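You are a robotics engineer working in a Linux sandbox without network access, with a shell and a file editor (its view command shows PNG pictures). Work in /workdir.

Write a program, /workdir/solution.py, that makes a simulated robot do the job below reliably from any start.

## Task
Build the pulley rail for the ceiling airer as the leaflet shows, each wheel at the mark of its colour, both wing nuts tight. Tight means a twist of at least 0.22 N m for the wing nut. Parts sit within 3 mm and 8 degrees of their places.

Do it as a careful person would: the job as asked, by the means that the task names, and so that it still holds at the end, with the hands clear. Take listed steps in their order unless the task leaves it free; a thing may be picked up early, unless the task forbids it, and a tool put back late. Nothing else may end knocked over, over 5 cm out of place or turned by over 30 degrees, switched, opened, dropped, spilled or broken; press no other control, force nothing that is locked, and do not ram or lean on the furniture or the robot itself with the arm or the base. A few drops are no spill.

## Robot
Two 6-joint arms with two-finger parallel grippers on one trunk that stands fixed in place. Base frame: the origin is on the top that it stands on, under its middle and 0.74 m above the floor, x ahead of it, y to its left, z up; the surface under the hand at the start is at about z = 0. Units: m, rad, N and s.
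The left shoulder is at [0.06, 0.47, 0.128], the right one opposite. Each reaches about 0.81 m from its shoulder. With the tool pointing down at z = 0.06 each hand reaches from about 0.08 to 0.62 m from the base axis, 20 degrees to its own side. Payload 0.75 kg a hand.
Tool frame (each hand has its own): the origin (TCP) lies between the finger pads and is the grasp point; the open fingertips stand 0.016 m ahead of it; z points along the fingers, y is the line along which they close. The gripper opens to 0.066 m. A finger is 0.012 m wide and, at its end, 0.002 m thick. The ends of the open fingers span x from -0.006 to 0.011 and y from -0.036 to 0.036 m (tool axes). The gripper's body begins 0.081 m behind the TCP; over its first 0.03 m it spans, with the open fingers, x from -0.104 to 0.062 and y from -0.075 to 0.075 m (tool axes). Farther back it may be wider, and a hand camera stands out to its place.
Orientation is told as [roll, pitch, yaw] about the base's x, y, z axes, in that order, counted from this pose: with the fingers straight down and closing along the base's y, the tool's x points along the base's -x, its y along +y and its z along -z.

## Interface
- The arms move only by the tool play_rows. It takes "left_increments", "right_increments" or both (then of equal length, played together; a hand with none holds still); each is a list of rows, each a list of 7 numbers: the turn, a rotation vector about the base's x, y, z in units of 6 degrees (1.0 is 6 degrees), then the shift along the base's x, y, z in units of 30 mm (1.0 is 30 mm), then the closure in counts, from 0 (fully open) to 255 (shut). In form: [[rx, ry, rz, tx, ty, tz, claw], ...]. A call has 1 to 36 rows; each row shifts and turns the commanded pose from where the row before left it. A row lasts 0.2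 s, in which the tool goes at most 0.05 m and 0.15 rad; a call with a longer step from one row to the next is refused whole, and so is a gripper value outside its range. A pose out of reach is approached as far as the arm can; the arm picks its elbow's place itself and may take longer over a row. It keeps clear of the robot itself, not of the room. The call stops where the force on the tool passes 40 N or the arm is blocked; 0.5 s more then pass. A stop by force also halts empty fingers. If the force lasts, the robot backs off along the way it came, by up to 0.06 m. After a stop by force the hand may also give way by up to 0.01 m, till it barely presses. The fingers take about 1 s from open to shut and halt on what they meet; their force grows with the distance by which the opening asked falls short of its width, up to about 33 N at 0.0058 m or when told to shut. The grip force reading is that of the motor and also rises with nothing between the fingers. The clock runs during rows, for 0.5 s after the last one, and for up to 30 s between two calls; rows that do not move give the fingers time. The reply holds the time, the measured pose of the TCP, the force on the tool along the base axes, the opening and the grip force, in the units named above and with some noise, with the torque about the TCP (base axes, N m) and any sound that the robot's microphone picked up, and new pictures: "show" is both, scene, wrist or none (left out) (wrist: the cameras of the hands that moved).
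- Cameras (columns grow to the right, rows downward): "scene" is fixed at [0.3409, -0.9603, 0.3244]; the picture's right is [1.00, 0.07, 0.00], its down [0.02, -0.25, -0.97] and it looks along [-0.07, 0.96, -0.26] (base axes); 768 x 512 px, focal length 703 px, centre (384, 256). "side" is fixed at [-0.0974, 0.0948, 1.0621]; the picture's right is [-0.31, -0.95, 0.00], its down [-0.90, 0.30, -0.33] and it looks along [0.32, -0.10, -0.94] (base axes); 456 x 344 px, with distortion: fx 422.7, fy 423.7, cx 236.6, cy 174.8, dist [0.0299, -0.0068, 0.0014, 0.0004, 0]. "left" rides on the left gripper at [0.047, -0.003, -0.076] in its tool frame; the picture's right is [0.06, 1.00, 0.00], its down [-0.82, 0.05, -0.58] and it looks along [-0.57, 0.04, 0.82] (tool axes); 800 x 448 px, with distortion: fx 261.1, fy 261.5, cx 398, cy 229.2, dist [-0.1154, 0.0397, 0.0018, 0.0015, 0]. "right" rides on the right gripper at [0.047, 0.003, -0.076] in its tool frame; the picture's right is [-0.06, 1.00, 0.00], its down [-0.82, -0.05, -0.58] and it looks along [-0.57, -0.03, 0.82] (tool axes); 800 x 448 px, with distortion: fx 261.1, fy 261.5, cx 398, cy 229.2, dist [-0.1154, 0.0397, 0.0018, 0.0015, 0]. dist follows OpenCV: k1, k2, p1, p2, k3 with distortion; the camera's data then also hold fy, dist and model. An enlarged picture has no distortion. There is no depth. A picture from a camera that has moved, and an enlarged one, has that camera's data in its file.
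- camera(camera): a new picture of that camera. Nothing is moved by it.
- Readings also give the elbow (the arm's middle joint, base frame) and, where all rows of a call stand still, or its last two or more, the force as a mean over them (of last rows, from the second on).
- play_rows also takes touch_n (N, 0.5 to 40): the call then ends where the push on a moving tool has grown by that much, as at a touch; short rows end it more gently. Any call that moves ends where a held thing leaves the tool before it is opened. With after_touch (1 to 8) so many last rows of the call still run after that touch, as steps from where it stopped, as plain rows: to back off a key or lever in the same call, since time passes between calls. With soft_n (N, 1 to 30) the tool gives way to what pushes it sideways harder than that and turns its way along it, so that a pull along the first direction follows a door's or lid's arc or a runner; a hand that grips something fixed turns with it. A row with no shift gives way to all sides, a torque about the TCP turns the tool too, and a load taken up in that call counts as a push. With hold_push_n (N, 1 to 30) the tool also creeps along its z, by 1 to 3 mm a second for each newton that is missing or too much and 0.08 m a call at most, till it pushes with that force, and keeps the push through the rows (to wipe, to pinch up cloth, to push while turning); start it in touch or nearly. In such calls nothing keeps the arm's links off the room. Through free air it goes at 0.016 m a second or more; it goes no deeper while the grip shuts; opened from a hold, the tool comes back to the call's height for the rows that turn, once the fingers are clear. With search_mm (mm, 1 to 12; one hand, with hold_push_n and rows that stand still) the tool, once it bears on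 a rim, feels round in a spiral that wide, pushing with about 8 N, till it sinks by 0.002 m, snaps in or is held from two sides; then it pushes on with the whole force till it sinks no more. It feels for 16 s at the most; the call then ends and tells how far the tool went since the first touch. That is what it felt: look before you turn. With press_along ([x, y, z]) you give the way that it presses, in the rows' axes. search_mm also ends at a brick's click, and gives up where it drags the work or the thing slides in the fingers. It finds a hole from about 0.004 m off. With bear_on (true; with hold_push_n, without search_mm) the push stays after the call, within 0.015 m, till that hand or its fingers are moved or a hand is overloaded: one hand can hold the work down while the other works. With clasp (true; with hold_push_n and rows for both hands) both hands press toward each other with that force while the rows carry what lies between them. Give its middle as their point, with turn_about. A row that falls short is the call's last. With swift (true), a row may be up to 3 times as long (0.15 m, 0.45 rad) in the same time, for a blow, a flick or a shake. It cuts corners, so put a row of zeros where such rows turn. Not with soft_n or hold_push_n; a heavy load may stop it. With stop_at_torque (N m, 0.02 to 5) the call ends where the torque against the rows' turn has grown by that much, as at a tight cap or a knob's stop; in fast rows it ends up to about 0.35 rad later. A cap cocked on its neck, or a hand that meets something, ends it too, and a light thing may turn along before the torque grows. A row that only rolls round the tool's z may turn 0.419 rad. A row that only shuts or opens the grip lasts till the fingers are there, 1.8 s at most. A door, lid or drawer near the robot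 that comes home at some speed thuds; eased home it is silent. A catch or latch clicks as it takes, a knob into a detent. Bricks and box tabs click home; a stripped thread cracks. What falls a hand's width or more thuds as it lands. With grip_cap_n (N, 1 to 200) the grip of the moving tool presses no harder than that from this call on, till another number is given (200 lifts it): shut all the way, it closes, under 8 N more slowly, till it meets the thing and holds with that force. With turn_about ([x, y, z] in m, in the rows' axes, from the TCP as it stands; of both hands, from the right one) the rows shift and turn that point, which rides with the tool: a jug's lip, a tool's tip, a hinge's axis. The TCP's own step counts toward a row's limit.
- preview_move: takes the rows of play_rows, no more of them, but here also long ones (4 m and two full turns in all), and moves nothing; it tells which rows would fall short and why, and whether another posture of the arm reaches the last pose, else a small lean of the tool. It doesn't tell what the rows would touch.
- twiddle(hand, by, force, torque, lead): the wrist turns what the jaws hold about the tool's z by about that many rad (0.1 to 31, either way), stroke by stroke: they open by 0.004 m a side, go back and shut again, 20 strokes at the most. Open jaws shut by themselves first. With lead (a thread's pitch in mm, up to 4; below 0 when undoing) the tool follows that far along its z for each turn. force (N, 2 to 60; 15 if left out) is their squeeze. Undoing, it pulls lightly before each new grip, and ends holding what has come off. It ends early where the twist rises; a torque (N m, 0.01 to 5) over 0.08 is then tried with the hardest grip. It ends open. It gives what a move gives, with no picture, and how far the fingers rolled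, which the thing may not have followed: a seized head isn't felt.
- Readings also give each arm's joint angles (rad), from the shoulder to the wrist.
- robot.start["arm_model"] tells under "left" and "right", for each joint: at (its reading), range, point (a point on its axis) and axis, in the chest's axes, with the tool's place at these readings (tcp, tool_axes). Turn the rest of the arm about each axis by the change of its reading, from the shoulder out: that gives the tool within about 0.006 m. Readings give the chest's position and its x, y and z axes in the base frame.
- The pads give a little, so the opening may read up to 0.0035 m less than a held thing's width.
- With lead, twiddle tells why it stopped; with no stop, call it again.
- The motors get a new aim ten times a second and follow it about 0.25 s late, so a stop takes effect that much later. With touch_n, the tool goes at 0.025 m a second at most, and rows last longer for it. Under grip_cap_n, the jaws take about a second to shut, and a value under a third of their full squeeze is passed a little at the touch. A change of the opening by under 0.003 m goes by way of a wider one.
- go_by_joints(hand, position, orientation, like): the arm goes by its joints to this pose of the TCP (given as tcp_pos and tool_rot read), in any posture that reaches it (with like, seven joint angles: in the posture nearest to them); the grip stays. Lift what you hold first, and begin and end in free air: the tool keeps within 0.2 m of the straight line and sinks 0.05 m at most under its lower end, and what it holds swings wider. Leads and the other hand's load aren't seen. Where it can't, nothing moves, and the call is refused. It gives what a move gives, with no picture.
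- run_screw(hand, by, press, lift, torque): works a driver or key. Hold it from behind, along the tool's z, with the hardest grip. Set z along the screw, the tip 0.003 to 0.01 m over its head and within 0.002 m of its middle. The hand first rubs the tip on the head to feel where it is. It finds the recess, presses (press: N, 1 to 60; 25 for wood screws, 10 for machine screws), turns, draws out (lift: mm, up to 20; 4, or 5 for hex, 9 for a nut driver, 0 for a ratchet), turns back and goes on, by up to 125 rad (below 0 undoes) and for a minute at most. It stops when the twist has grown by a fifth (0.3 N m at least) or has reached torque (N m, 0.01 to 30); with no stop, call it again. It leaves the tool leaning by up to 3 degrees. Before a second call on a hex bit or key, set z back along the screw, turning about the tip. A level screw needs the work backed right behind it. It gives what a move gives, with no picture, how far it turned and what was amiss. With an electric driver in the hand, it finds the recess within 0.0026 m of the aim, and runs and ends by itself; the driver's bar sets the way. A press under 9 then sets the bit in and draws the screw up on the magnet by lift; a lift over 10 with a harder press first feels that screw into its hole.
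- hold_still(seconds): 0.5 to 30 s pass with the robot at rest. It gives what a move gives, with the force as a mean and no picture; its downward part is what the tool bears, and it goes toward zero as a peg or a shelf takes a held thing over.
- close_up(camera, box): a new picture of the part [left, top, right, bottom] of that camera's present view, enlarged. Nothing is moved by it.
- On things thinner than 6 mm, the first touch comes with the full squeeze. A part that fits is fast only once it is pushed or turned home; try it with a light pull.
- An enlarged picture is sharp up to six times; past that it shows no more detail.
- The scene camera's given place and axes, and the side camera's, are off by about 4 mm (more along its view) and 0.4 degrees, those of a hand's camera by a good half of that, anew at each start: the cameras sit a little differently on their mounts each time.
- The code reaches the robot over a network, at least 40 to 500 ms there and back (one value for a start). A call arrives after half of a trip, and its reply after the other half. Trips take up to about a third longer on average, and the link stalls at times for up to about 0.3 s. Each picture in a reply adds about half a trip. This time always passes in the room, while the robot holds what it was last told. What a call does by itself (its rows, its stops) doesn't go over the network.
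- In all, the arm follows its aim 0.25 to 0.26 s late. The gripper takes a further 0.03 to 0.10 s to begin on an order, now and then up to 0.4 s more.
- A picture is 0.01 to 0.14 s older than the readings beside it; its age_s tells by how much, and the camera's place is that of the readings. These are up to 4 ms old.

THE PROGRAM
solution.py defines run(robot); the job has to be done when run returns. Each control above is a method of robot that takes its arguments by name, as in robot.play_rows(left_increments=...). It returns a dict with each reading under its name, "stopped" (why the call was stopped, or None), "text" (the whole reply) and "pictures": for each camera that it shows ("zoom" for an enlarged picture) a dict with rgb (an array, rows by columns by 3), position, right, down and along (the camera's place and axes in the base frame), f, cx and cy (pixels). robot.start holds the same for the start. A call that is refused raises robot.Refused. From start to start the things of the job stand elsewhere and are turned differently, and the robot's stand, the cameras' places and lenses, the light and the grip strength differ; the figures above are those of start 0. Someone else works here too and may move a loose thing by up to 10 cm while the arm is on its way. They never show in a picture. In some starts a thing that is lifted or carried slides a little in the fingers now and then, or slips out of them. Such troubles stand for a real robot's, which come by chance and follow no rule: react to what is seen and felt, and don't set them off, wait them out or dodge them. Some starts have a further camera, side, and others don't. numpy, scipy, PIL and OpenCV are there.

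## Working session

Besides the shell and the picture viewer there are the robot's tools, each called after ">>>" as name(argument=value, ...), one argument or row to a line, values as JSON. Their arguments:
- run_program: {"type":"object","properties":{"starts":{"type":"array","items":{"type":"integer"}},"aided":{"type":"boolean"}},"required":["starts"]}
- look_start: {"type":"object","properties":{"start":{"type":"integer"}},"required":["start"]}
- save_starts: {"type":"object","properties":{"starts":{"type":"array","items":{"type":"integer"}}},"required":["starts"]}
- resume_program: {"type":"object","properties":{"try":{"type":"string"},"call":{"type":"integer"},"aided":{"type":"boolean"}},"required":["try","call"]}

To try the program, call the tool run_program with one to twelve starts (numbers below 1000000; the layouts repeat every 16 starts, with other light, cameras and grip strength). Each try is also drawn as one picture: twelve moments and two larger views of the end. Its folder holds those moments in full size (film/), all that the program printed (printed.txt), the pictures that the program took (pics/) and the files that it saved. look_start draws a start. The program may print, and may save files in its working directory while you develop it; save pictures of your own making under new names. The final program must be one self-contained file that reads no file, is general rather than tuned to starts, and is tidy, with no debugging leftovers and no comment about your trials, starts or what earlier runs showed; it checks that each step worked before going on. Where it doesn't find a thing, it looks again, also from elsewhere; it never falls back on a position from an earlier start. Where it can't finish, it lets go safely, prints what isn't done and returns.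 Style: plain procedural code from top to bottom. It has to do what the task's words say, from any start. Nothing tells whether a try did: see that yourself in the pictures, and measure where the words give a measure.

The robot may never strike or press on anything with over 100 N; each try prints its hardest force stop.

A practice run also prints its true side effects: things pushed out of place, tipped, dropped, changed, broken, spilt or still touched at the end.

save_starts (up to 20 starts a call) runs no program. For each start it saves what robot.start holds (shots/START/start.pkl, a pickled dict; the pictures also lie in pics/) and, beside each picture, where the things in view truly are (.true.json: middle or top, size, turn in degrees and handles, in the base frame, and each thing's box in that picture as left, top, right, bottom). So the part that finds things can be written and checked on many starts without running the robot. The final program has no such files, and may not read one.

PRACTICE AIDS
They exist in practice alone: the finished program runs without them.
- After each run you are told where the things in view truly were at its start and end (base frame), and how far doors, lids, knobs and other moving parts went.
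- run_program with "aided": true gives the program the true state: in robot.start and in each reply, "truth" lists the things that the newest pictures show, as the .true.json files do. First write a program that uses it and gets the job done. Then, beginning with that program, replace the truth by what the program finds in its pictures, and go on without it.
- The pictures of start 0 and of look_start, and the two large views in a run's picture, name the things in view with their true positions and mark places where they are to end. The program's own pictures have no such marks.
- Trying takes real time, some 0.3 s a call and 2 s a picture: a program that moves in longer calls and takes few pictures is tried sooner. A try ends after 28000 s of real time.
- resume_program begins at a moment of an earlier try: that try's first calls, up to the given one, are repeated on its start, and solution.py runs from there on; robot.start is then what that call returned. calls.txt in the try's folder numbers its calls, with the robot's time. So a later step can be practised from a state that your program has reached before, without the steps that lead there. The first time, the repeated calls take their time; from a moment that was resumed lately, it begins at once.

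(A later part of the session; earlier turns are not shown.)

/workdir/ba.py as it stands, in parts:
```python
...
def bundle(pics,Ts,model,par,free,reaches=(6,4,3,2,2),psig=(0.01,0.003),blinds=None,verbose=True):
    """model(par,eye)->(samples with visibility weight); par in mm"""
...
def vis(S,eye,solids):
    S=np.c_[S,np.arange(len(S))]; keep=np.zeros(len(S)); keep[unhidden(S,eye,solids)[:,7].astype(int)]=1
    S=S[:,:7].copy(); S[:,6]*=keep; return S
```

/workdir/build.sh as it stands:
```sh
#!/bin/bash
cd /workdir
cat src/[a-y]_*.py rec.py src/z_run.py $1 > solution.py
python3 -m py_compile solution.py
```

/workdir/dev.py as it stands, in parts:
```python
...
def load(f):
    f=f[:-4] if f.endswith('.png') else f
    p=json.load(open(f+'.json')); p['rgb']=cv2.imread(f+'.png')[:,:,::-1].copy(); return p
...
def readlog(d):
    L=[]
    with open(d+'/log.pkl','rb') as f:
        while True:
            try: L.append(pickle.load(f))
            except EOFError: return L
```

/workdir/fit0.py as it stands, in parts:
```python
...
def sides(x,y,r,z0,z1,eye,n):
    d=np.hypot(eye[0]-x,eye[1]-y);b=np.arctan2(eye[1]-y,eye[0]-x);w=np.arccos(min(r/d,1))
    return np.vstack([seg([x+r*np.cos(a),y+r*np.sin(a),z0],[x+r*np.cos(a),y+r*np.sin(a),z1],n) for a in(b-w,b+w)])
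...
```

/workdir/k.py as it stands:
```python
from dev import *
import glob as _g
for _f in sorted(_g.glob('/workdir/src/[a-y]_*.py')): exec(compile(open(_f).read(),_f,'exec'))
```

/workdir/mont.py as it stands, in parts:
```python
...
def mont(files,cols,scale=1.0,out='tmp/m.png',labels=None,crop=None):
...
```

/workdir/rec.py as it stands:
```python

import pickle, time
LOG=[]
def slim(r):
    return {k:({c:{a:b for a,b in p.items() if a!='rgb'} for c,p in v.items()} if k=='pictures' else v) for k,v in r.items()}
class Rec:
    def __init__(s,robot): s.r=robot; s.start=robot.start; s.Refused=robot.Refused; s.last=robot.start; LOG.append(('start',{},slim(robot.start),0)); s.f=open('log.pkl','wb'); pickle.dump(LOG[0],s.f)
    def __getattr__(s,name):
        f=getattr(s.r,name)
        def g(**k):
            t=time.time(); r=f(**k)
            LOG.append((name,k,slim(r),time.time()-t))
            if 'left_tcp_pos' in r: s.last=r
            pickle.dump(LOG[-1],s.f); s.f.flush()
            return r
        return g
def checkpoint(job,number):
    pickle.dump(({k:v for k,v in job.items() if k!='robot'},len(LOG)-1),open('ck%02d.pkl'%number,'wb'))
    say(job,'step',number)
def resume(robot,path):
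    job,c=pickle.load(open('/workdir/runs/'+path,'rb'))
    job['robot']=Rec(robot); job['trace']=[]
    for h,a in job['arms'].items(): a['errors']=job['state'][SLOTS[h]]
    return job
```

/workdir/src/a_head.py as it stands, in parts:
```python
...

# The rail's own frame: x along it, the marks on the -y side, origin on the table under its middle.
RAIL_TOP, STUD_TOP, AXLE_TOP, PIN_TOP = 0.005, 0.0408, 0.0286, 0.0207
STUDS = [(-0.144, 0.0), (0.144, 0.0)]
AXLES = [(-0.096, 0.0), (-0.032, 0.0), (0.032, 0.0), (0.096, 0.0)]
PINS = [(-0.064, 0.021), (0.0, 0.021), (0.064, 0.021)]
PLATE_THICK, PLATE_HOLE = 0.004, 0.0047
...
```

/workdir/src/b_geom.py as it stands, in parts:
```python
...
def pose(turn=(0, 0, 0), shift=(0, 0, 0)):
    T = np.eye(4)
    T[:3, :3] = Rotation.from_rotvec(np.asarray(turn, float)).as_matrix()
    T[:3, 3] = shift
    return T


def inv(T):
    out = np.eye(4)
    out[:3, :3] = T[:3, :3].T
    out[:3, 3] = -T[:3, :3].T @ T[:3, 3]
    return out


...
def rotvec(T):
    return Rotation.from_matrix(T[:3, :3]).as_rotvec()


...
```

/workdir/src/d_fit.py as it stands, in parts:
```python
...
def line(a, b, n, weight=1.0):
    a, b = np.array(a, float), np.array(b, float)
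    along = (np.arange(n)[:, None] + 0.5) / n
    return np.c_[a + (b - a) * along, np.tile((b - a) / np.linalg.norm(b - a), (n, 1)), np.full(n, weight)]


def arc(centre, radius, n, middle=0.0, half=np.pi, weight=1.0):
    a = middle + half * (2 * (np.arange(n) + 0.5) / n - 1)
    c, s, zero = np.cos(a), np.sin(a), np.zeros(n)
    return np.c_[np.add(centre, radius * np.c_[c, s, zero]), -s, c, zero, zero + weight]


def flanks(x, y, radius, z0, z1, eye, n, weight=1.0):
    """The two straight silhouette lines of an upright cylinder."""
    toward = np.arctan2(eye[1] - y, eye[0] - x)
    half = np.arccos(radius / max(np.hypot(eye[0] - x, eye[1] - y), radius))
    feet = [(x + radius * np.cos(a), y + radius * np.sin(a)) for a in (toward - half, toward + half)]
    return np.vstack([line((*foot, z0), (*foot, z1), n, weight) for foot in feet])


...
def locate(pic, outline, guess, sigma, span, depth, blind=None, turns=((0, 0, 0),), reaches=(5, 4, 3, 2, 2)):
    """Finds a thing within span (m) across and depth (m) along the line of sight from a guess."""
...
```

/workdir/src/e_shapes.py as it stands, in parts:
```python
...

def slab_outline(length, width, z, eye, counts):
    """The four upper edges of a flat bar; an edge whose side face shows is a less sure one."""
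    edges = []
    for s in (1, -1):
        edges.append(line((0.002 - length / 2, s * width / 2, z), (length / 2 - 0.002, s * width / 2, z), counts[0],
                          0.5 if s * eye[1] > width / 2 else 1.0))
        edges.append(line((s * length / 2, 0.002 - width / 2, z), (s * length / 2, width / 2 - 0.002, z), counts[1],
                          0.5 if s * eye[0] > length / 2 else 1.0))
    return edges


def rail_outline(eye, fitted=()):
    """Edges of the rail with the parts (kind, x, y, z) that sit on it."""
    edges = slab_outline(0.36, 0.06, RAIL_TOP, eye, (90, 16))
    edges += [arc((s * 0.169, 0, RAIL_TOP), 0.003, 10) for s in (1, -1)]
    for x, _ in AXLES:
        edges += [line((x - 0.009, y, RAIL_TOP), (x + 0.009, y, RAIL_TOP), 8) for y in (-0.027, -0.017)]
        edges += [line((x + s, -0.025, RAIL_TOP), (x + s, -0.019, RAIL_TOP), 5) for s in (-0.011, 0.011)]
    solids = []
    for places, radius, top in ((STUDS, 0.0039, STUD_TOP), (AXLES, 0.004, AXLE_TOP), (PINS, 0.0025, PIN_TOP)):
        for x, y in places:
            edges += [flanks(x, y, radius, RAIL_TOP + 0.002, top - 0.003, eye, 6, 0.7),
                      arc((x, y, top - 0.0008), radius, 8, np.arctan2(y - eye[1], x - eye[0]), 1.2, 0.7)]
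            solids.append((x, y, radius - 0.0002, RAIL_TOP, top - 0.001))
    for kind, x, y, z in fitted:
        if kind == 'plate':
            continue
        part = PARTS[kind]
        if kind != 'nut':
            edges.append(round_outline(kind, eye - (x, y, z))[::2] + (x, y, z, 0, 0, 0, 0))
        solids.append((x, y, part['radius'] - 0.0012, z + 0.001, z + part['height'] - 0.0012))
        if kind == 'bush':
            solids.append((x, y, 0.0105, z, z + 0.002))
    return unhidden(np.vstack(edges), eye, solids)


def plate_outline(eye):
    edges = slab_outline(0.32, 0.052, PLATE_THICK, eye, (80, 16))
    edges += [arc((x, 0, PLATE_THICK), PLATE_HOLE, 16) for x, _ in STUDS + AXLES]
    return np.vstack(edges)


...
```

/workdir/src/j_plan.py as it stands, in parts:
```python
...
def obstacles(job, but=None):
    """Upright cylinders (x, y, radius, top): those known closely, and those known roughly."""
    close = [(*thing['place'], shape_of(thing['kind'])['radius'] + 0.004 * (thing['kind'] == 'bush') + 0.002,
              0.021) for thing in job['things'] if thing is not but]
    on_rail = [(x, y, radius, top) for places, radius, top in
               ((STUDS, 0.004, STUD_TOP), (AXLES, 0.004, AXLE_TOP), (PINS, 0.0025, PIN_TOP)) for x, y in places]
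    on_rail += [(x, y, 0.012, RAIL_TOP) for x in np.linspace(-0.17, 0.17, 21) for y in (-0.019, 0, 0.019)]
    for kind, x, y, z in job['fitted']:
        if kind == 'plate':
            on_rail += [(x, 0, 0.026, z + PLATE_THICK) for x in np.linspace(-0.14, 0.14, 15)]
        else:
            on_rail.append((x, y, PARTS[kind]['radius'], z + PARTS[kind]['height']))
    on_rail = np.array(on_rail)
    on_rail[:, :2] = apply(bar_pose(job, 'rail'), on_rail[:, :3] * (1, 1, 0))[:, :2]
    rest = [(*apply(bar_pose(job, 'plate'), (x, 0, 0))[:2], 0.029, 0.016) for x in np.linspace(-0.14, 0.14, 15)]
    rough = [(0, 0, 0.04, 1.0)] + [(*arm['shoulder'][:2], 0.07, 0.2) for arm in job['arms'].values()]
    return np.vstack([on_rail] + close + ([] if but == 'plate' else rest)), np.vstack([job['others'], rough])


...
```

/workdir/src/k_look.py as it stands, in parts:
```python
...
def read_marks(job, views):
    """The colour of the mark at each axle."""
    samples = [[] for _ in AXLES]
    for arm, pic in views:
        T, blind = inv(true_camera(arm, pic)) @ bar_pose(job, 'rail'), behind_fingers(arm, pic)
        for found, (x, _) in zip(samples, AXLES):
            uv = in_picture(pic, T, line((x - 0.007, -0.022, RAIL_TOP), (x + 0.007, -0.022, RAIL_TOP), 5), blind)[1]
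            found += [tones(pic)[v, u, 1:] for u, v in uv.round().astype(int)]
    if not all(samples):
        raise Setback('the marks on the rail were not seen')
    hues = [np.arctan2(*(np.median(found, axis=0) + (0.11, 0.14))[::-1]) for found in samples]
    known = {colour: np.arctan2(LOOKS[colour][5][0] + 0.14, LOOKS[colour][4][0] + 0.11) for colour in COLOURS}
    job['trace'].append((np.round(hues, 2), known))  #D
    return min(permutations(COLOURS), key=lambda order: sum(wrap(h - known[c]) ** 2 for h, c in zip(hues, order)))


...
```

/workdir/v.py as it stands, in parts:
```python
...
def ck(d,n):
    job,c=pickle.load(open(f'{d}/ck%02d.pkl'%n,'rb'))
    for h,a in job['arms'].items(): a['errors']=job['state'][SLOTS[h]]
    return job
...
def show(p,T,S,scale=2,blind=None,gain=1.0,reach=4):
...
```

View /workdir/tmp/m.png

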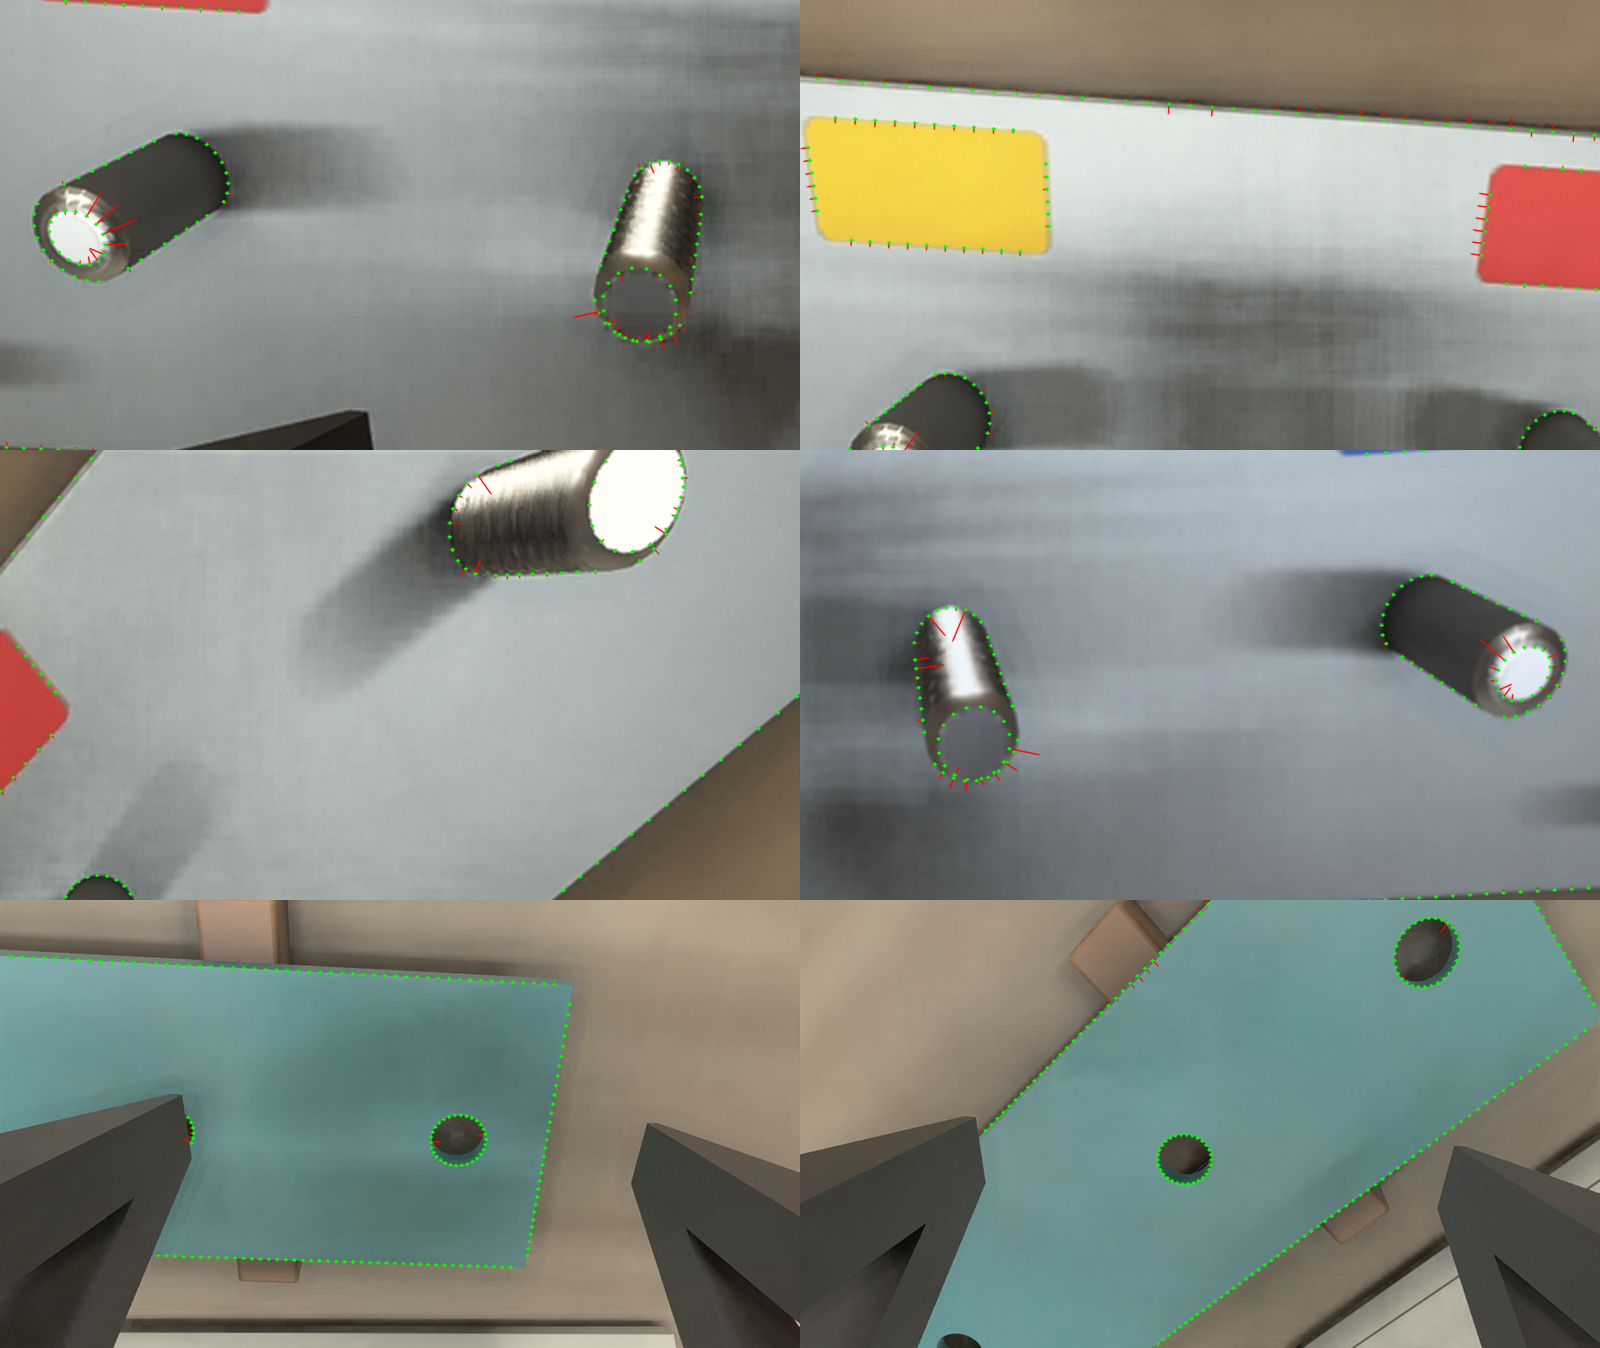

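```bash
cd /workdir && cat > t22.py <<'E'
from ba import *
out,rail,plate,pt,nuts=pickle.load(open('runs/010_start1/P.pkl','rb')); job=ck('runs/009_start1',0)
P=[p for p in out if p['name']=='nut']
def model(par,eye):
    q={k:v/1000 for k,v in par.items()}; near=np.arctan2(eye[1],eye[0]); R,H=q['R'],q['H']
    hub=np.vstack([arc((0,0,H-.0004),R,30,near+np.pi,1.45),arc((0,0,.0004),R,24,near,1.25),arc((0,0,H),q['R2'],24,near,1.4),arc((0,0,H),q['r'],30),flanks(0,0,R,.001,H-.001,eye,5)])
    poly=np.array([(q['ax'],H),(q['bx'],q['bz']),(q['cx'],q['cz']),(q['dx'],q['dz']),(q['ex'],q['ez']),(R,q['fz'])]); E=[]
    for s in (1,-1):
        for a,b in zip(poly,poly[1:]):
            nrm=np.array([-(b-a)[1]*s,(b-a)[0]]); strip=nrm@(eye[[0,2]]-a*(s,1))>0
            for side in(1,-1):
                face=side*eye[1]>q['t']
                E.append(line((s*a[0],side*q['t'],a[1]),(s*b[0],side*q['t'],b[1]),8,float(strip or face)*(1 if strip!=face else .5)))
    S=np.vstack([hub,vis(np.vstack(E),eye,[(0,0,R-.0003,0,H-.0003)])])
    from matplotlib_free import inside
    d=eye-S[:,:3]
    for y in (q['t'],-q['t']):
        t=(y-S[:,1])/d[:,1]; c=S[:,:3]+t[:,None]*d
        S[:,6]*=~((t>0.004)&inside(poly,abs(c[:,0]),c[:,2]))
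    return S
open('matplotlib_free.py','w').write('''import numpy as np
def inside(poly,x,z):
    ok=np.ones(len(x),bool)
    for a,b in zip(poly,np.roll(poly,-1,0)): ok&=(b[0]-a[0])*(z-a[1])-(b[1]-a[1])*(x-a[0])<-1e-6
    return ok
''')
par=dict(R=8,R2=7.5,H=10,r=4.3,t=1.5,ax=6.3,bx=13.5,bz=19.5,cx=17.5,cz=19.7,dx=19,dz=17,ex=19,ez=13,fz=2)
Ts=[]
for p in P:
    g=inv(p['cam'])@pose((0,0,0.15),np.r_[nuts[0]['place'],0])
    T,sh,_=locate(p,lambda e:(lambda S:S[S[:,6]>0])(model(par,e)),g,[.01,.01,1,.005,.005,.002],0.006,0.002,None,[(0,0,a) for a in np.arange(-.6,.6,.1)]); Ts.append(T)
    W=p['cam']@T; print(round(sh,2),W[:3,3],np.degrees(rotvec(W)))
yaw=np.median([rotvec(p['cam']@T)[2] for p,T in zip(P,Ts)])
par,Ts=bundle(P,Ts,model,par,list(par),(9,8,6,5,4,4,3,3,2,2,2),psig=(0.01,0.002))
print([ ((p['cam']@T)[2,3]*1e3).round(1) for p,T in zip(P,Ts)])
mont([show(P[i],Ts[i],(lambda S:S[S[:,6]>0])(model(par,inv(Ts[i])[:3,3])),1,None,1.5) for i in (0,1,2,4,5,7,8,9)],4,1.0,crop=(190,0,610,448))
E
python3 t22.py
```

```text
0.37 [ 0.508 -0.314  0.004] [-0.228  0.177  7.23 ]
0.32 [ 0.508 -0.315  0.001] [0.272 0.316 7.231]
0.4 [ 0.508 -0.316  0.002] [-0.024  0.071  7.699]
0.39 [ 0.508 -0.317  0.003] [ 0.495 -0.237  8.145]
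0.34 [ 0.509 -0.317  0.001] [-0.167  0.042  7.283]
0.36 [ 0.51  -0.316  0.001] [ 0.882 -0.355  6.937]
0.4 [ 0.511 -0.317  0.004] [ 0.607 -0.307  6.919]
0.45 [ 0.51  -0.316  0.002] [ 0.662 -0.342  7.25 ]
0.37 [ 0.507 -0.314 -0.001] [0.292 0.141 6.949]
0.4 [ 0.508 -0.318 -0.001] [-0.314 -0.082  7.775]
{'R': (8.0, 0.04), 'R2': (7.85, 0.04), 'H': (10.53, 0.08), 'r': (4.47, 0.02), 't': (1.35, 0.01), 'ax': (6.36, 0.06), 'bx': (10.73, 0.08), 'bz': (19.14, 0.13), 'cx': (16.49, 0.1), 'cz': (20.47, 0.13), 'dx': (18.15, 0.11), 'dz': (18.19, 0.17), 'ex': (19.23, 0.1), 'ez': (13.25, 0.12), 'fz': (-1.21, 0.16)} med 0.47
[np.float64(2.1), np.float64(1.8), np.float64(1.4), np.float64(1.7), np.float64(1.9), np.float64(2.0), np.float64(2.0), np.float64(1.5), np.float64(-0.2), np.float64(-0.4)]
```

View /workdir/tmp/m.png

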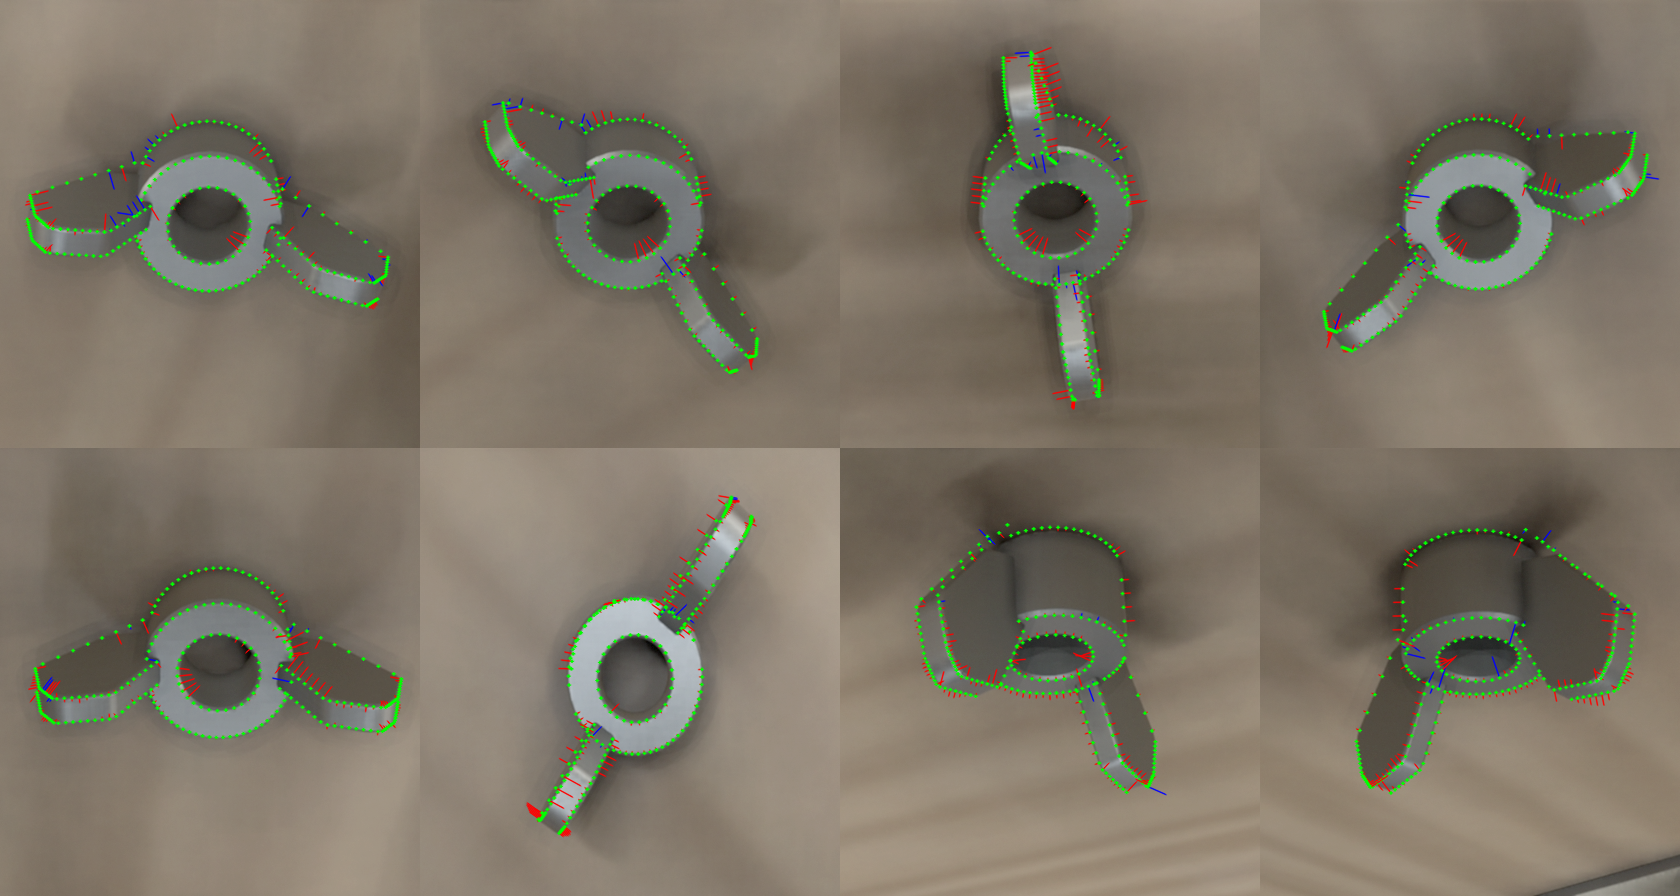

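```bash
cd /workdir && python3 - <<'E'
s=open('t22.py').read()
s=s.replace("par=dict(R=8,R2=7.5,H=10,r=4.3,t=1.5,ax=6.3,bx=13.5,bz=19.5,cx=17.5,cz=19.7,dx=19,dz=17,ex=19,ez=13,fz=2)","par=dict(R=8.4,R2=7.9,H=11,r=4.5,t=1.7,ax=6.4,bx=11,bz=20,cx=16.3,cz=21,dx=18.3,dz=18.5,ex=19.2,ez=13,fz=0.5)")
s=s.replace("(9,8,6,5,4,4,3,3,2,2,2),psig=(0.01,0.002)","(5,5,4,4,3,3,2,2,2,2),psig=(0.005,0.0006)").replace("[.01,.01,1,.005,.005,.002],0.006,0.002","[.003,.003,1,.005,.005,.0002],0.006,0.0003")
s=s.replace("Ts.append(T)","W=p['cam']@T; W[2,3]=0.0004; Ts.append(inv(p['cam'])@W) ")
open('t22.py','w').write(s)
E
python3 t22.py
```

```text
0.35 [ 0.509 -0.315  0.   ] [-0.018  0.023  8.866]
0.39 [ 0.509 -0.315 -0.   ] [-0.061 -0.033  6.701]
0.48 [ 0.509 -0.316 -0.   ] [-0.083 -0.014  7.257]
0.37 [ 0.509 -0.316 -0.   ] [0.031 0.036 7.935]
0.4 [ 0.509 -0.317  0.   ] [ 0.014 -0.031  8.191]
0.35 [ 0.51  -0.317 -0.   ] [-0.007 -0.009  8.409]
0.39 [ 0.51  -0.316 -0.   ] [ 0.039 -0.038  8.443]
0.49 [ 0.51  -0.316 -0.   ] [0.151 0.03  7.301]
0.37 [ 0.505 -0.313 -0.   ] [0.056 0.09  6.116]
0.4 [ 0.506 -0.32  -0.   ] [-0.096  0.068  9.038]
{'R': (8.09, 0.02), 'R2': (7.95, 0.02), 'H': (10.41, 0.06), 'r': (4.52, 0.01), 't': (1.35, 0.01), 'ax': (6.44, 0.05), 'bx': (10.86, 0.07), 'bz': (19.04, 0.09), 'cx': (16.48, 0.08), 'cz': (20.34, 0.08), 'dx': (18.26, 0.07), 'dz': (18.57, 0.12), 'ex': (19.6, 0.06), 'ez': (12.59, 0.13), 'fz': (-0.48, 0.15)} med 0.51
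[np.float64(0.5), np.float64(0.5), np.float64(0.4), np.float64(0.6), np.float64(0.7), np.float64(0.8), np.float64(0.6), np.float64(0.3), np.float64(0.1), np.float64(0.1)]
```

View /workdir/tmp/m.png

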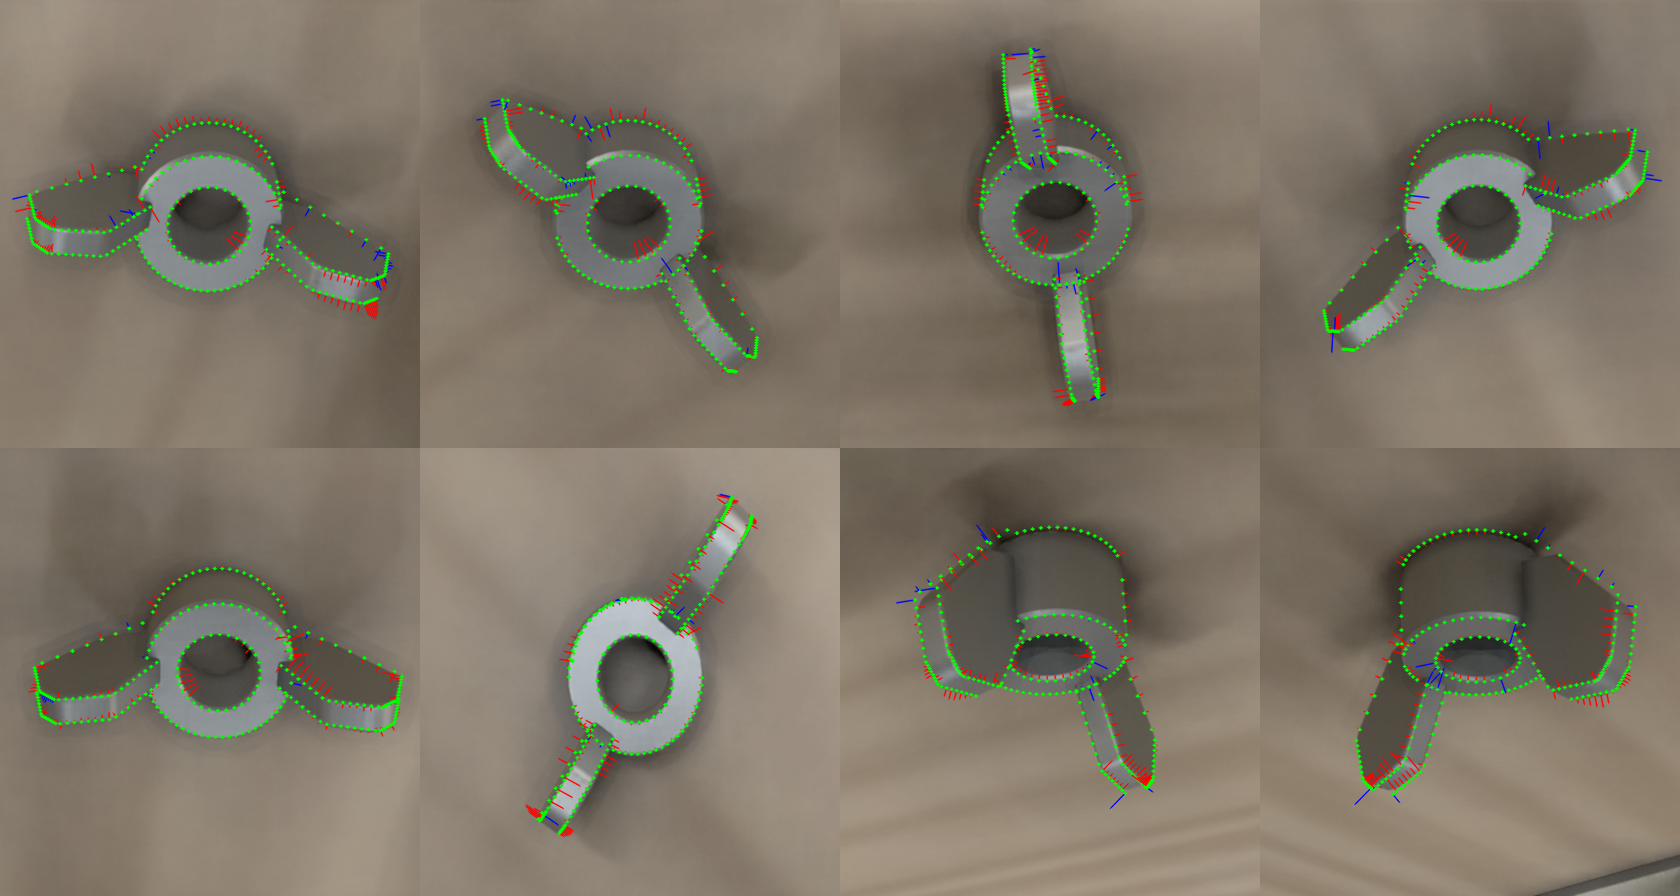

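```bash
cd /workdir && python3 - <<'E'
import re
def sub(f,a,b):
    s=open('src/'+f).read(); assert a in s,(f,a); open('src/'+f,'w').write(s.replace(a,b))
sub('a_head.py',"origin on the table under its middle.","origin on the table amid the axles.")
sub('a_head.py',"0.005, 0.0408, 0.0286, 0.0207","0.005, 0.0406, 0.030, 0.0217")
sub('a_head.py',"[(-0.144, 0.0), (0.144, 0.0)]","[(-0.145, 0.0), (0.145, 0.0)]")
sub('a_head.py',"[(-0.064, 0.021), (0.0, 0.021), (0.064, 0.021)]","[(-0.064, 0.022), (0.0, 0.022), (0.064, 0.022)]")
s=open('src/e_shapes.py').read()
a=s.index('def slab_outline'); b=s.index("    for kind, x, y, z in fitted:")
s=s[:a]+'''def slab_outline(length, sides, z, eye, counts):
    """The four upper edges of a flat bar; an edge whose side face shows is a less sure one."""
    edges = []
    for s, y in zip((-1, 1), sides):
        edges.append(line((0.002 - length / 2, y, z), (length / 2 - 0.002, y, z), counts[0],
                          0.4 if s * eye[1] > s * y else 1.0))
        edges.append(line((s * length / 2, sides[0] + 0.002, z), (s * length / 2, sides[1] - 0.002, z), counts[1],
                          0.4 if s * eye[0] > length / 2 else 1.0))
    return edges


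def rail_outline(eye, fitted=()):
    """Edges of the rail with the parts (kind, x, y, z) that sit on it."""
    edges = slab_outline(0.3596, (-0.02775, 0.0315), RAIL_TOP, eye, (90, 16))
    edges += [arc((s * 0.169, 0, RAIL_TOP), 0.0037, 14) for s in (1, -1)]
    for x, _ in AXLES:
        edges += [line((x - 0.009, y, RAIL_TOP), (x + 0.009, y, RAIL_TOP), 8) for y in (-0.02495, -0.0152)]
        edges += [line((x + s, -0.023, RAIL_TOP), (x + s, -0.017, RAIL_TOP), 5) for s in (-0.011, 0.011)]
    solids = []
    for places, radius, top in ((STUDS, 0.00393, 0.0375), (AXLES, 0.00395, 0.0287), (PINS, 0.00246, 0.0196)):
        for x, y in places:
            near = np.arctan2(eye[1] - y, eye[0] - x)
            edges += [flanks(x, y, radius, RAIL_TOP + 0.001, top - 0.001, eye, 8, 0.8),
                      arc((x, y, top), radius, 8, near + np.pi, 1.2, 0.7),
                      arc((x, y, RAIL_TOP), radius, 8, near, 1.2, 0.8)]
            solids.append((x, y, radius - 0.0002, RAIL_TOP + 0.0002, top - 0.0002))
'''+s[b:]
s=s.replace("slab_outline(0.32, 0.052, PLATE_THICK","slab_outline(0.32, (-0.026, 0.026), PLATE_THICK")
open('src/e_shapes.py','w').write(s)
sub('k_look.py',"-0.022, RAIL_TOP), (x + 0.007, -0.022,","-0.02, RAIL_TOP), (x + 0.007, -0.02,")
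sub('j_plan.py',"for y in (-0.019, 0, 0.019)]","for y in (-0.017, 0.002, 0.021)]")
E
./build.sh
```

```text
(no output)
```

>>> run_program(
  starts=[1,4],
)

```text
start 1: the program ran to its end; ended at 108 s after 47 calls; force stops 0; side effects: none; picture: runs/011_start1/film.png
truly, at the start (base frame, m): steel pulley rail middle [0.302, -0.05, 0.02], turned -90.0 degrees; white guide roller middle [0.363, -0.133, 0.009], turned 99.0 degrees; white guide roller middle [0.298, -0.393, 0.009], turned -27.0 degrees; white guide roller middle [0.182, -0.419, 0.009], turned 0.0 degrees; brass bush middle [0.41, 0.271, 0.009], turned 137.0 degrees; red pulley wheel middle [0.395, 0.188, 0.007], turned -135.0 degrees; brass bush middle [0.235, -0.004, 0.009], turned 63.0 degrees; yellow pulley wheel middle [0.211, 0.19, 0.007], turned 32.0 degrees; brass bush middle [0.21, 0.057, 0.009], turned 31.0 degrees; green pulley wheel middle [0.324, 0.276, 0.007], turned -74.0 degrees; brass bush middle [0.365, -0.063, 0.009], turned -137.0 degrees; blue pulley wheel middle [0.122, 0.17, 0.007], turned 13.0 degrees; teal cover plate middle [0.43, -0.05, 0.014], turned -90.0 degrees; black spacer middle [0.217, -0.082, 0.009], turned -87.0 degrees; orange fibre washer middle [0.43, -0.268, 0.016], turned -90.0 degrees; black spacer middle [0.238, -0.278, 0.009], turned 168.0 degrees
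truly, at the end (base frame, m): steel pulley rail middle [0.302, -0.05, 0.02], turned -90.0 degrees; white guide roller middle [0.363, -0.133, 0.009], turned 99.0 degrees; white guide roller middle [0.298, -0.393, 0.009], turned -27.0 degrees; white guide roller middle [0.182, -0.419, 0.009], turned 0.0 degrees; brass bush middle [0.41, 0.271, 0.009], turned 137.0 degrees; red pulley wheel middle [0.395, 0.188, 0.007], turned -135.0 degrees; brass bush middle [0.235, -0.004, 0.009], turned 63.0 degrees; yellow pulley wheel middle [0.211, 0.19, 0.007], turned 32.0 degrees; brass bush middle [0.21, 0.057, 0.009], turned 31.0 degrees; green pulley wheel middle [0.324, 0.276, 0.007], turned -74.0 degrees; brass bush middle [0.365, -0.063, 0.009], turned -137.0 degrees; blue pulley wheel middle [0.122, 0.17, 0.007], turned 13.0 degrees; teal cover plate middle [0.43, -0.05, 0.014], turned -90.0 degrees; black spacer middle [0.217, -0.082, 0.009], turned -87.0 degrees; orange fibre washer middle [0.43, -0.268, 0.016], turned -90.0 degrees; black spacer middle [0.238, -0.278, 0.009], turned 168.0 degrees
    ((0.86),[(0.85),(0.46)]) (r,True,((0.87),2)) (p,np.True_,((0.44),[(0.87)])) (r,True,((0.85),6)) (p,True,((0.86),2)) (r,True,((0.94),6)) (p,False,None) (r,True,((0.92),2)) (p,True,((0.89),0)) (r,True,((0.93),3)) (p,True,((0.88),1)) (r,True,((0.86),1)) (p,True,((0.83),0)) (r,True,((0.88),1)) (p,True,((0.83),0)) (r,False,None) (p,False,None) (r,True,((0.83),0)) (p,False,None) (r,False,None) (p,True,((0.87),0)) (r,False,None) (p,False,None) (r,True,((0.78),0)) (p,False,None)
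[20] calibrated [-0.8  0.  -0.2 -0.8 -0.5  3.6]
    ((0.84),[(0.42),(0.84)]) (r,True,((0.85),2)) (p,True,((0.76),1)) (r,True,((0.81),4)) (p,True,((0.83),1)) (r,True,((0.78),1)) (p,False,None) (r,True,((0.85),1)) (p,True,((0.87),1)) (r,True,((0.86),0)) (p,True,((0.79),1)) (r,True,((0.84),0)) (p,True,((0.79),1)) (r,True,((0.85),1)) (p,True,((0.79),0)) (r,False,None) (p,False,None) (r,True,((0.8),0)) (p,False,None) (r,False,None) (p,True,((0.8),3)) (r,False,None) (p,True,((0.8),2)) (r,True,((0.78),0)) (p,False,None)
[38] calibrated [ 1.5  0.7 -0.6 -4.3 -0.3 -0.6]
    (([-0.02, 1.5 , 2.55,-2.15]),{red: (0.07233733053859501),yellow: (1.446441332248135),green: (2.464465081052801),blue: (-2.1341125882868646)})
[38] ('red', 'yellow', 'green', 'blue') [('spacer', 0.43), ('bush', 0.28), ('spacer', 0.51), ('bush', 0.43), ('blue', 0.72), ('washer', 0.43), ('washer', 0.45), ('roller', 0.55), ('red', 0.58), ('bush', 0.55), ('roller', 0.5), ('yellow', 0.73), ('bush', 0.31), ('green', 0.83), ('nut', 0.26), ('nut', 0.3), ('roller', 0.35)]
    
[38] step 0
    
[39] spacer [ 0.219 -0.083] left 0.17 285 0.34 
    (see,(0.84),([-1.2, 1.1, 0.7]),([ 0.1,-0.1])) 7.0 3.3 | 4.6 0.6 (at,([0.1,1.3,3.5]))
[47] Not done: the spacer was not picked

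start 4: the program ran to its end; ended at 115 s after 47 calls; force stops 0; side effects: none; picture: runs/011_start4/film.png
truly, at the start (base frame, m): steel pulley rail middle [0.309, -0.031, 0.02], turned -93.0 degrees; white guide roller middle [0.157, -0.335, 0.009], turned 56.0 degrees; white guide roller middle [0.061, -0.274, 0.009], turned 166.0 degrees; white guide roller middle [0.219, -0.249, 0.009], turned -132.0 degrees; brass bush middle [0.202, -0.093, 0.009], turned -98.0 degrees; red pulley wheel middle [0.223, 0.189, 0.007], turned -71.0 degrees; brass bush middle [0.206, 0.014, 0.009], turned -152.0 degrees; yellow pulley wheel middle [0.205, 0.076, 0.007], turned 169.0 degrees; brass bush middle [0.415, 0.16, 0.009], turned -143.0 degrees; green pulley wheel middle [0.316, 0.241, 0.007], turned -81.0 degrees; brass bush middle [0.196, 0.269, 0.009], turned 178.0 degrees; blue pulley wheel middle [0.098, 0.13, 0.007], turned 71.0 degrees; teal cover plate middle [0.43, -0.05, 0.014], turned -90.0 degrees; black spacer middle [0.146, -0.056, 0.009], turned 167.0 degrees; orange fibre washer middle [0.43, -0.268, 0.016], turned -90.0 degrees; black spacer middle [0.357, -0.44, 0.009], turned -56.0 degrees
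truly, at the end (base frame, m): steel pulley rail middle [0.309, -0.031, 0.02], turned -93.0 degrees; white guide roller middle [0.157, -0.335, 0.009], turned 56.0 degrees; white guide roller middle [0.061, -0.274, 0.009], turned 166.0 degrees; white guide roller middle [0.219, -0.249, 0.009], turned -132.0 degrees; brass bush middle [0.202, -0.093, 0.009], turned -98.0 degrees; red pulley wheel middle [0.223, 0.189, 0.007], turned -71.0 degrees; brass bush middle [0.206, 0.014, 0.009], turned -152.0 degrees; yellow pulley wheel middle [0.205, 0.076, 0.007], turned 169.0 degrees; brass bush middle [0.415, 0.16, 0.009], turned -143.0 degrees; green pulley wheel middle [0.316, 0.241, 0.007], turned -81.0 degrees; brass bush middle [0.196, 0.269, 0.009], turned 178.0 degrees; blue pulley wheel middle [0.098, 0.13, 0.007], turned 71.0 degrees; teal cover plate middle [0.43, -0.05, 0.014], turned -90.0 degrees; black spacer middle [0.146, -0.056, 0.009], turned 167.0 degrees; orange fibre washer middle [0.43, -0.268, 0.016], turned -90.0 degrees; black spacer middle [0.357, -0.44, 0.009], turned -56.0 degrees
    ((0.8),[(0.87),(0.45)]) (r,True,((0.88),1)) (p,np.True_,((0.39),[(0.87)])) (r,True,((0.85),2)) (p,True,((0.87),2)) (r,True,((0.93),6)) (p,False,None) (r,True,((0.89),2)) (p,True,((0.91),0)) (r,True,((0.91),1)) (p,True,((0.87),1)) (r,True,((0.87),0)) (p,True,((0.84),0)) (r,True,((0.91),0)) (p,True,((0.84),0)) (r,False,None) (p,False,None) (r,True,((0.85),0)) (p,False,None) (r,False,None) (p,True,((0.89),0)) (r,False,None) (p,False,None) (r,True,((0.81),0)) (p,False,None)
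[20] calibrated [ 0.2  0.1 -0.1  0.4  0.2  3. ]
    ((0.83),[(0.41),(0.85)]) (r,True,((0.88),1)) (p,True,((0.85),1)) (r,True,((0.84),3)) (p,True,((0.86),1)) (r,True,((0.92),0)) (p,False,None) (r,True,((0.87),3)) (p,True,((0.93),1)) (r,True,((0.88),0)) (p,True,((0.86),0)) (r,True,((0.89),1)) (p,True,((0.8),1)) (r,True,((0.9),0)) (p,True,((0.84),0)) (r,False,None) (p,False,None) (r,True,((0.84),1)) (p,False,None) (r,False,None) (p,True,((0.87),1)) (r,False,None) (p,True,((0.87),0)) (r,True,((0.81),0)) (p,False,None)
[38] calibrated [-0.1 -0.2 -0.4  0.6  0.3 -4.3]
    (([ 0.02, 1.51, 2.53,-2.18]),{red: (0.07233733053859501),yellow: (1.446441332248135),green: (2.464465081052801),blue: (-2.1341125882868646)})
[38] ('red', 'yellow', 'green', 'blue') [('yellow', 0.7), ('bush', 0.25), ('roller', 0.62), ('bush', 0.18), ('roller', 0.44), ('washer', 0.46), ('washer', 0.47), ('blue', 0.69), ('nut', 0.44), ('bush', 0.4), ('bush', 0.51), ('red', 0.71), ('spacer', 0.58), ('nut', 0.53), ('green', 0.78), ('roller', 0.55), ('spacer', 0.32)]
    
[38] step 0
    
[39] spacer [ 0.147 -0.056] left 0 285 0.0 
    (see,(0.91),([-0.7, 1.2, 1.2]),([ 0.1,-0. ])) 5.2 3.5 | 3.6 0.3 (at,([ 1. ,-0.7, 5.3]))
[47] Not done: the spacer was not picked
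```

```bash
cd /workdir && cat > lg.py <<'E'
from k import *
import sys
def dump(d,a,b,full=False):
    L=readlog(d)
    for i in range(a,min(b+1,len(L))):
        n,k,r,t=L[i]
        if n=='play_rows':
            h='left' if 'left_increments' in k else 'right'
            rows=np.array(k[h+'_increments']); o={x:y for x,y in k.items() if 'incr' not in x}
            print(i,h[0],len(rows),(rows[:,3:6].sum(0)*30).round(1),(rows[:,:3].sum(0)*6).round(1),round(rows[-1,6]),o or '',np.array(r[h+'_tcp_pos'])*1e3,np.degrees(r[h+'_tool_rot']).round(1),r[h+'_contact_force'],r[h+'_torque'][2],round(r[h+'_finger_gap']*1e3,1),(r['stopped'] or '')[8:(400 if full else 18)])
        elif n not in('close_up','camera','preview_move'): print(i,n,k,r['text'].split('chest axes')[-1][50:])
if __name__=='__main__': dump('runs/'+sys.argv[1],int(sys.argv[2]),int(sys.argv[3]),len(sys.argv)>4)
E
python3 lg.py 011_start4 40 50;python3 lg.py 011_start1 40 50; python3 lg.py 009_start4 40 52
```

```text
40 l 17 [ -73.4 -477.4 -153.2] [ -0.3   0.3 -74.7] 100  [150.  -55.4  58.4] [ -0.1   1.1 -71.4] [-0.4, 6.6, -0.4] 0.07 39.9 
42 l 8 [ -2.8   0.9 -21.8] [0.  0.  0.3] 124  [140.3 -57.6  38.3] [ -0.2   0.9 -71.9] [-1.2, 1.6, 1.0] 0.01 33.9 
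43 l 4 [ 3.6 -0.5 -1. ] [ 0.  0. -0.] 124  [142.7 -56.2  35.5] [ -0.2   1.3 -71.8] [-1.3, 6.1, 0.4] 0.09 33.9 
44 l 8 [ 0.7 -2.4 11.5] [-1.5 -0.2  0.1] 124  [143.5 -61.2  48. ] [ -0.4  -0.7 -71.6] [-0.3, -1.5, 1.1] 0.04 33.9 
45 l 4 [ 1.4  2.1 -3.3] [-0.   0.  -0.3] 124  [145.2 -58.3  41.3] [ -0.4  -0.4 -72. ] [0.2, -4.4, 1.4] 0.07 33.9 
46 l 5 [  0.    0.  -16.3] [0. 0. 0.] 124 {'touch_n': 7} [146.5 -59.   30.3] [ -0.4  -0.9 -72.1] [0.5, -1.1, 1.6] 0.05 33.9 
47 l 5 [ 0.  0. 40.] [-0. -0. -0.] 124  [146.  -54.4  50.4] [ -0.1   1.4 -72.1] [0.5, -0.3, -3.2] 0.03 33.9 
40 l 18 [   0.7 -506.7 -152.9] [ -6.4  -7.1 -76.1] 100  [220.2 -72.1  59.5] [  0.3  -7.6 -71.6] [-1.6, 5.0, 0.2] 0.03 39.8 
42 l 8 [ -3.4   0.5 -22.3] [-0.   0.1  0.2] 124  [212.  -77.8  37.9] [  0.1  -7.9 -71.7] [-1.7, 4.0, 0.3] 0.07 34.3 
43 l 4 [ 4.6 -1.6 -1. ] [ 0.   0.  -0.1] 124  [216.1 -77.9  34.6] [  0.2  -7.5 -71.8] [-3.8, 10.2, 0.0] 0.06 34.3 
44 l 9 [ 0.3 -2.8 11.7] [-1.6 -0.4  0.3] 124  [216.9 -84.3  51.5] [ -0.1  -9.9 -71.1] [-1.2, 0.5, 1.5] 0.11 34.3 
45 l 4 [ 1.2  3.  -5.6] [-0.   0.  -0.5] 124  [218.7 -80.6  41.2] [  0.   -9.6 -71.7] [0.9, -3.8, 0.8] 0.07 34.3 
46 l 5 [  0.    0.  -16.9] [ 0.  0. -0.] 124 {'touch_n': 7} [218.6 -78.7  27.8] [  0.   -9.5 -71.7] [-2.0, 2.2, 1.3] 0.06 34.3 
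47 l 5 [ 0.  0. 40.] [-0. -0.  0.] 124  [218.1 -75.5  45.3] [  0.1  -7.3 -71.7] [0.0, -1.3, -2.5] 0.03 34.3 
40 l 17 [ -72.8 -475.7 -152.2] [ -0.5   0.1 -74.3] 100  [147.2 -57.3  59.6] [ -0.2   1.1 -71.6] [0.2, 3.3, 0.4] 0.02 40.1 
42 l 8 [ -2.4   0.1 -21.1] [0.  0.  0.3] 124  [138.5 -58.1  39.6] [ -0.5   0.6 -71.8] [-0.2, 1.1, 0.6] 0.05 34.0 
43 l 4 [ 4.9 -0.1 -1. ] [ 0.   0.  -0.2] 124  [141.9 -57.3  38.8] [ -0.5   0.8 -71.8] [-0.4, 3.6, 0.1] 0.07 34.0 
44 l 8 [ 1.5 -1.3  8.2] [-1.  -0.4  0.1] 124  [144.9 -60.2  48.5] [ -0.5  -0.4 -71.8] [-1.1, 0.8, 2.1] 0.06 34.0 
45 l 4 [ 0.5  1.4 -3.6] [-0.   0.  -0.1] 124  [144.8 -58.6  44.3] [ -0.4  -0.3 -71.9] [-0.6, -1.7, 1.4] 0.04 34.0 
46 l 4 [ 0.7  0.3 -1.3] [-0.   0.  -0.1] 124  [145.4 -57.8  42.4] [ -0.4  -0.2 -71.9] [0.5, -0.4, 1.0] 0.07 34.0 
47 l 5 [  0.    0.  -17.4] [ 0.  0. -0.] 124 {'touch_n': 7} [145.9 -58.5  27.5] [ -0.5  -0.5 -71.9] [0.5, -1.6, 1.9] 0.07 34.0 
48 l 1 [0. 0. 0.] [0. 0. 0.] 255  [146.  -58.   25.2] [ -0.5  -0.5 -71.8] [1.1, -3.9, 5.7] 0.02 18.8 
49 l 3 [ 0.  0. 30.] [-0. -0. -0.] 255  [145.2 -53.   38. ] [ -0.1   1.6 -71.9] [-0.5, -0.1, -3.4] 0.04 18.8 
50 l 9 [170.4 169.3  24.8] [-0.4 -0.1 15.2] 255  [318.7 110.6  73.6] [ -0.7   0.1 -56.8] [3.3, -5.5, -1.0] 0.06 18.8 
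```

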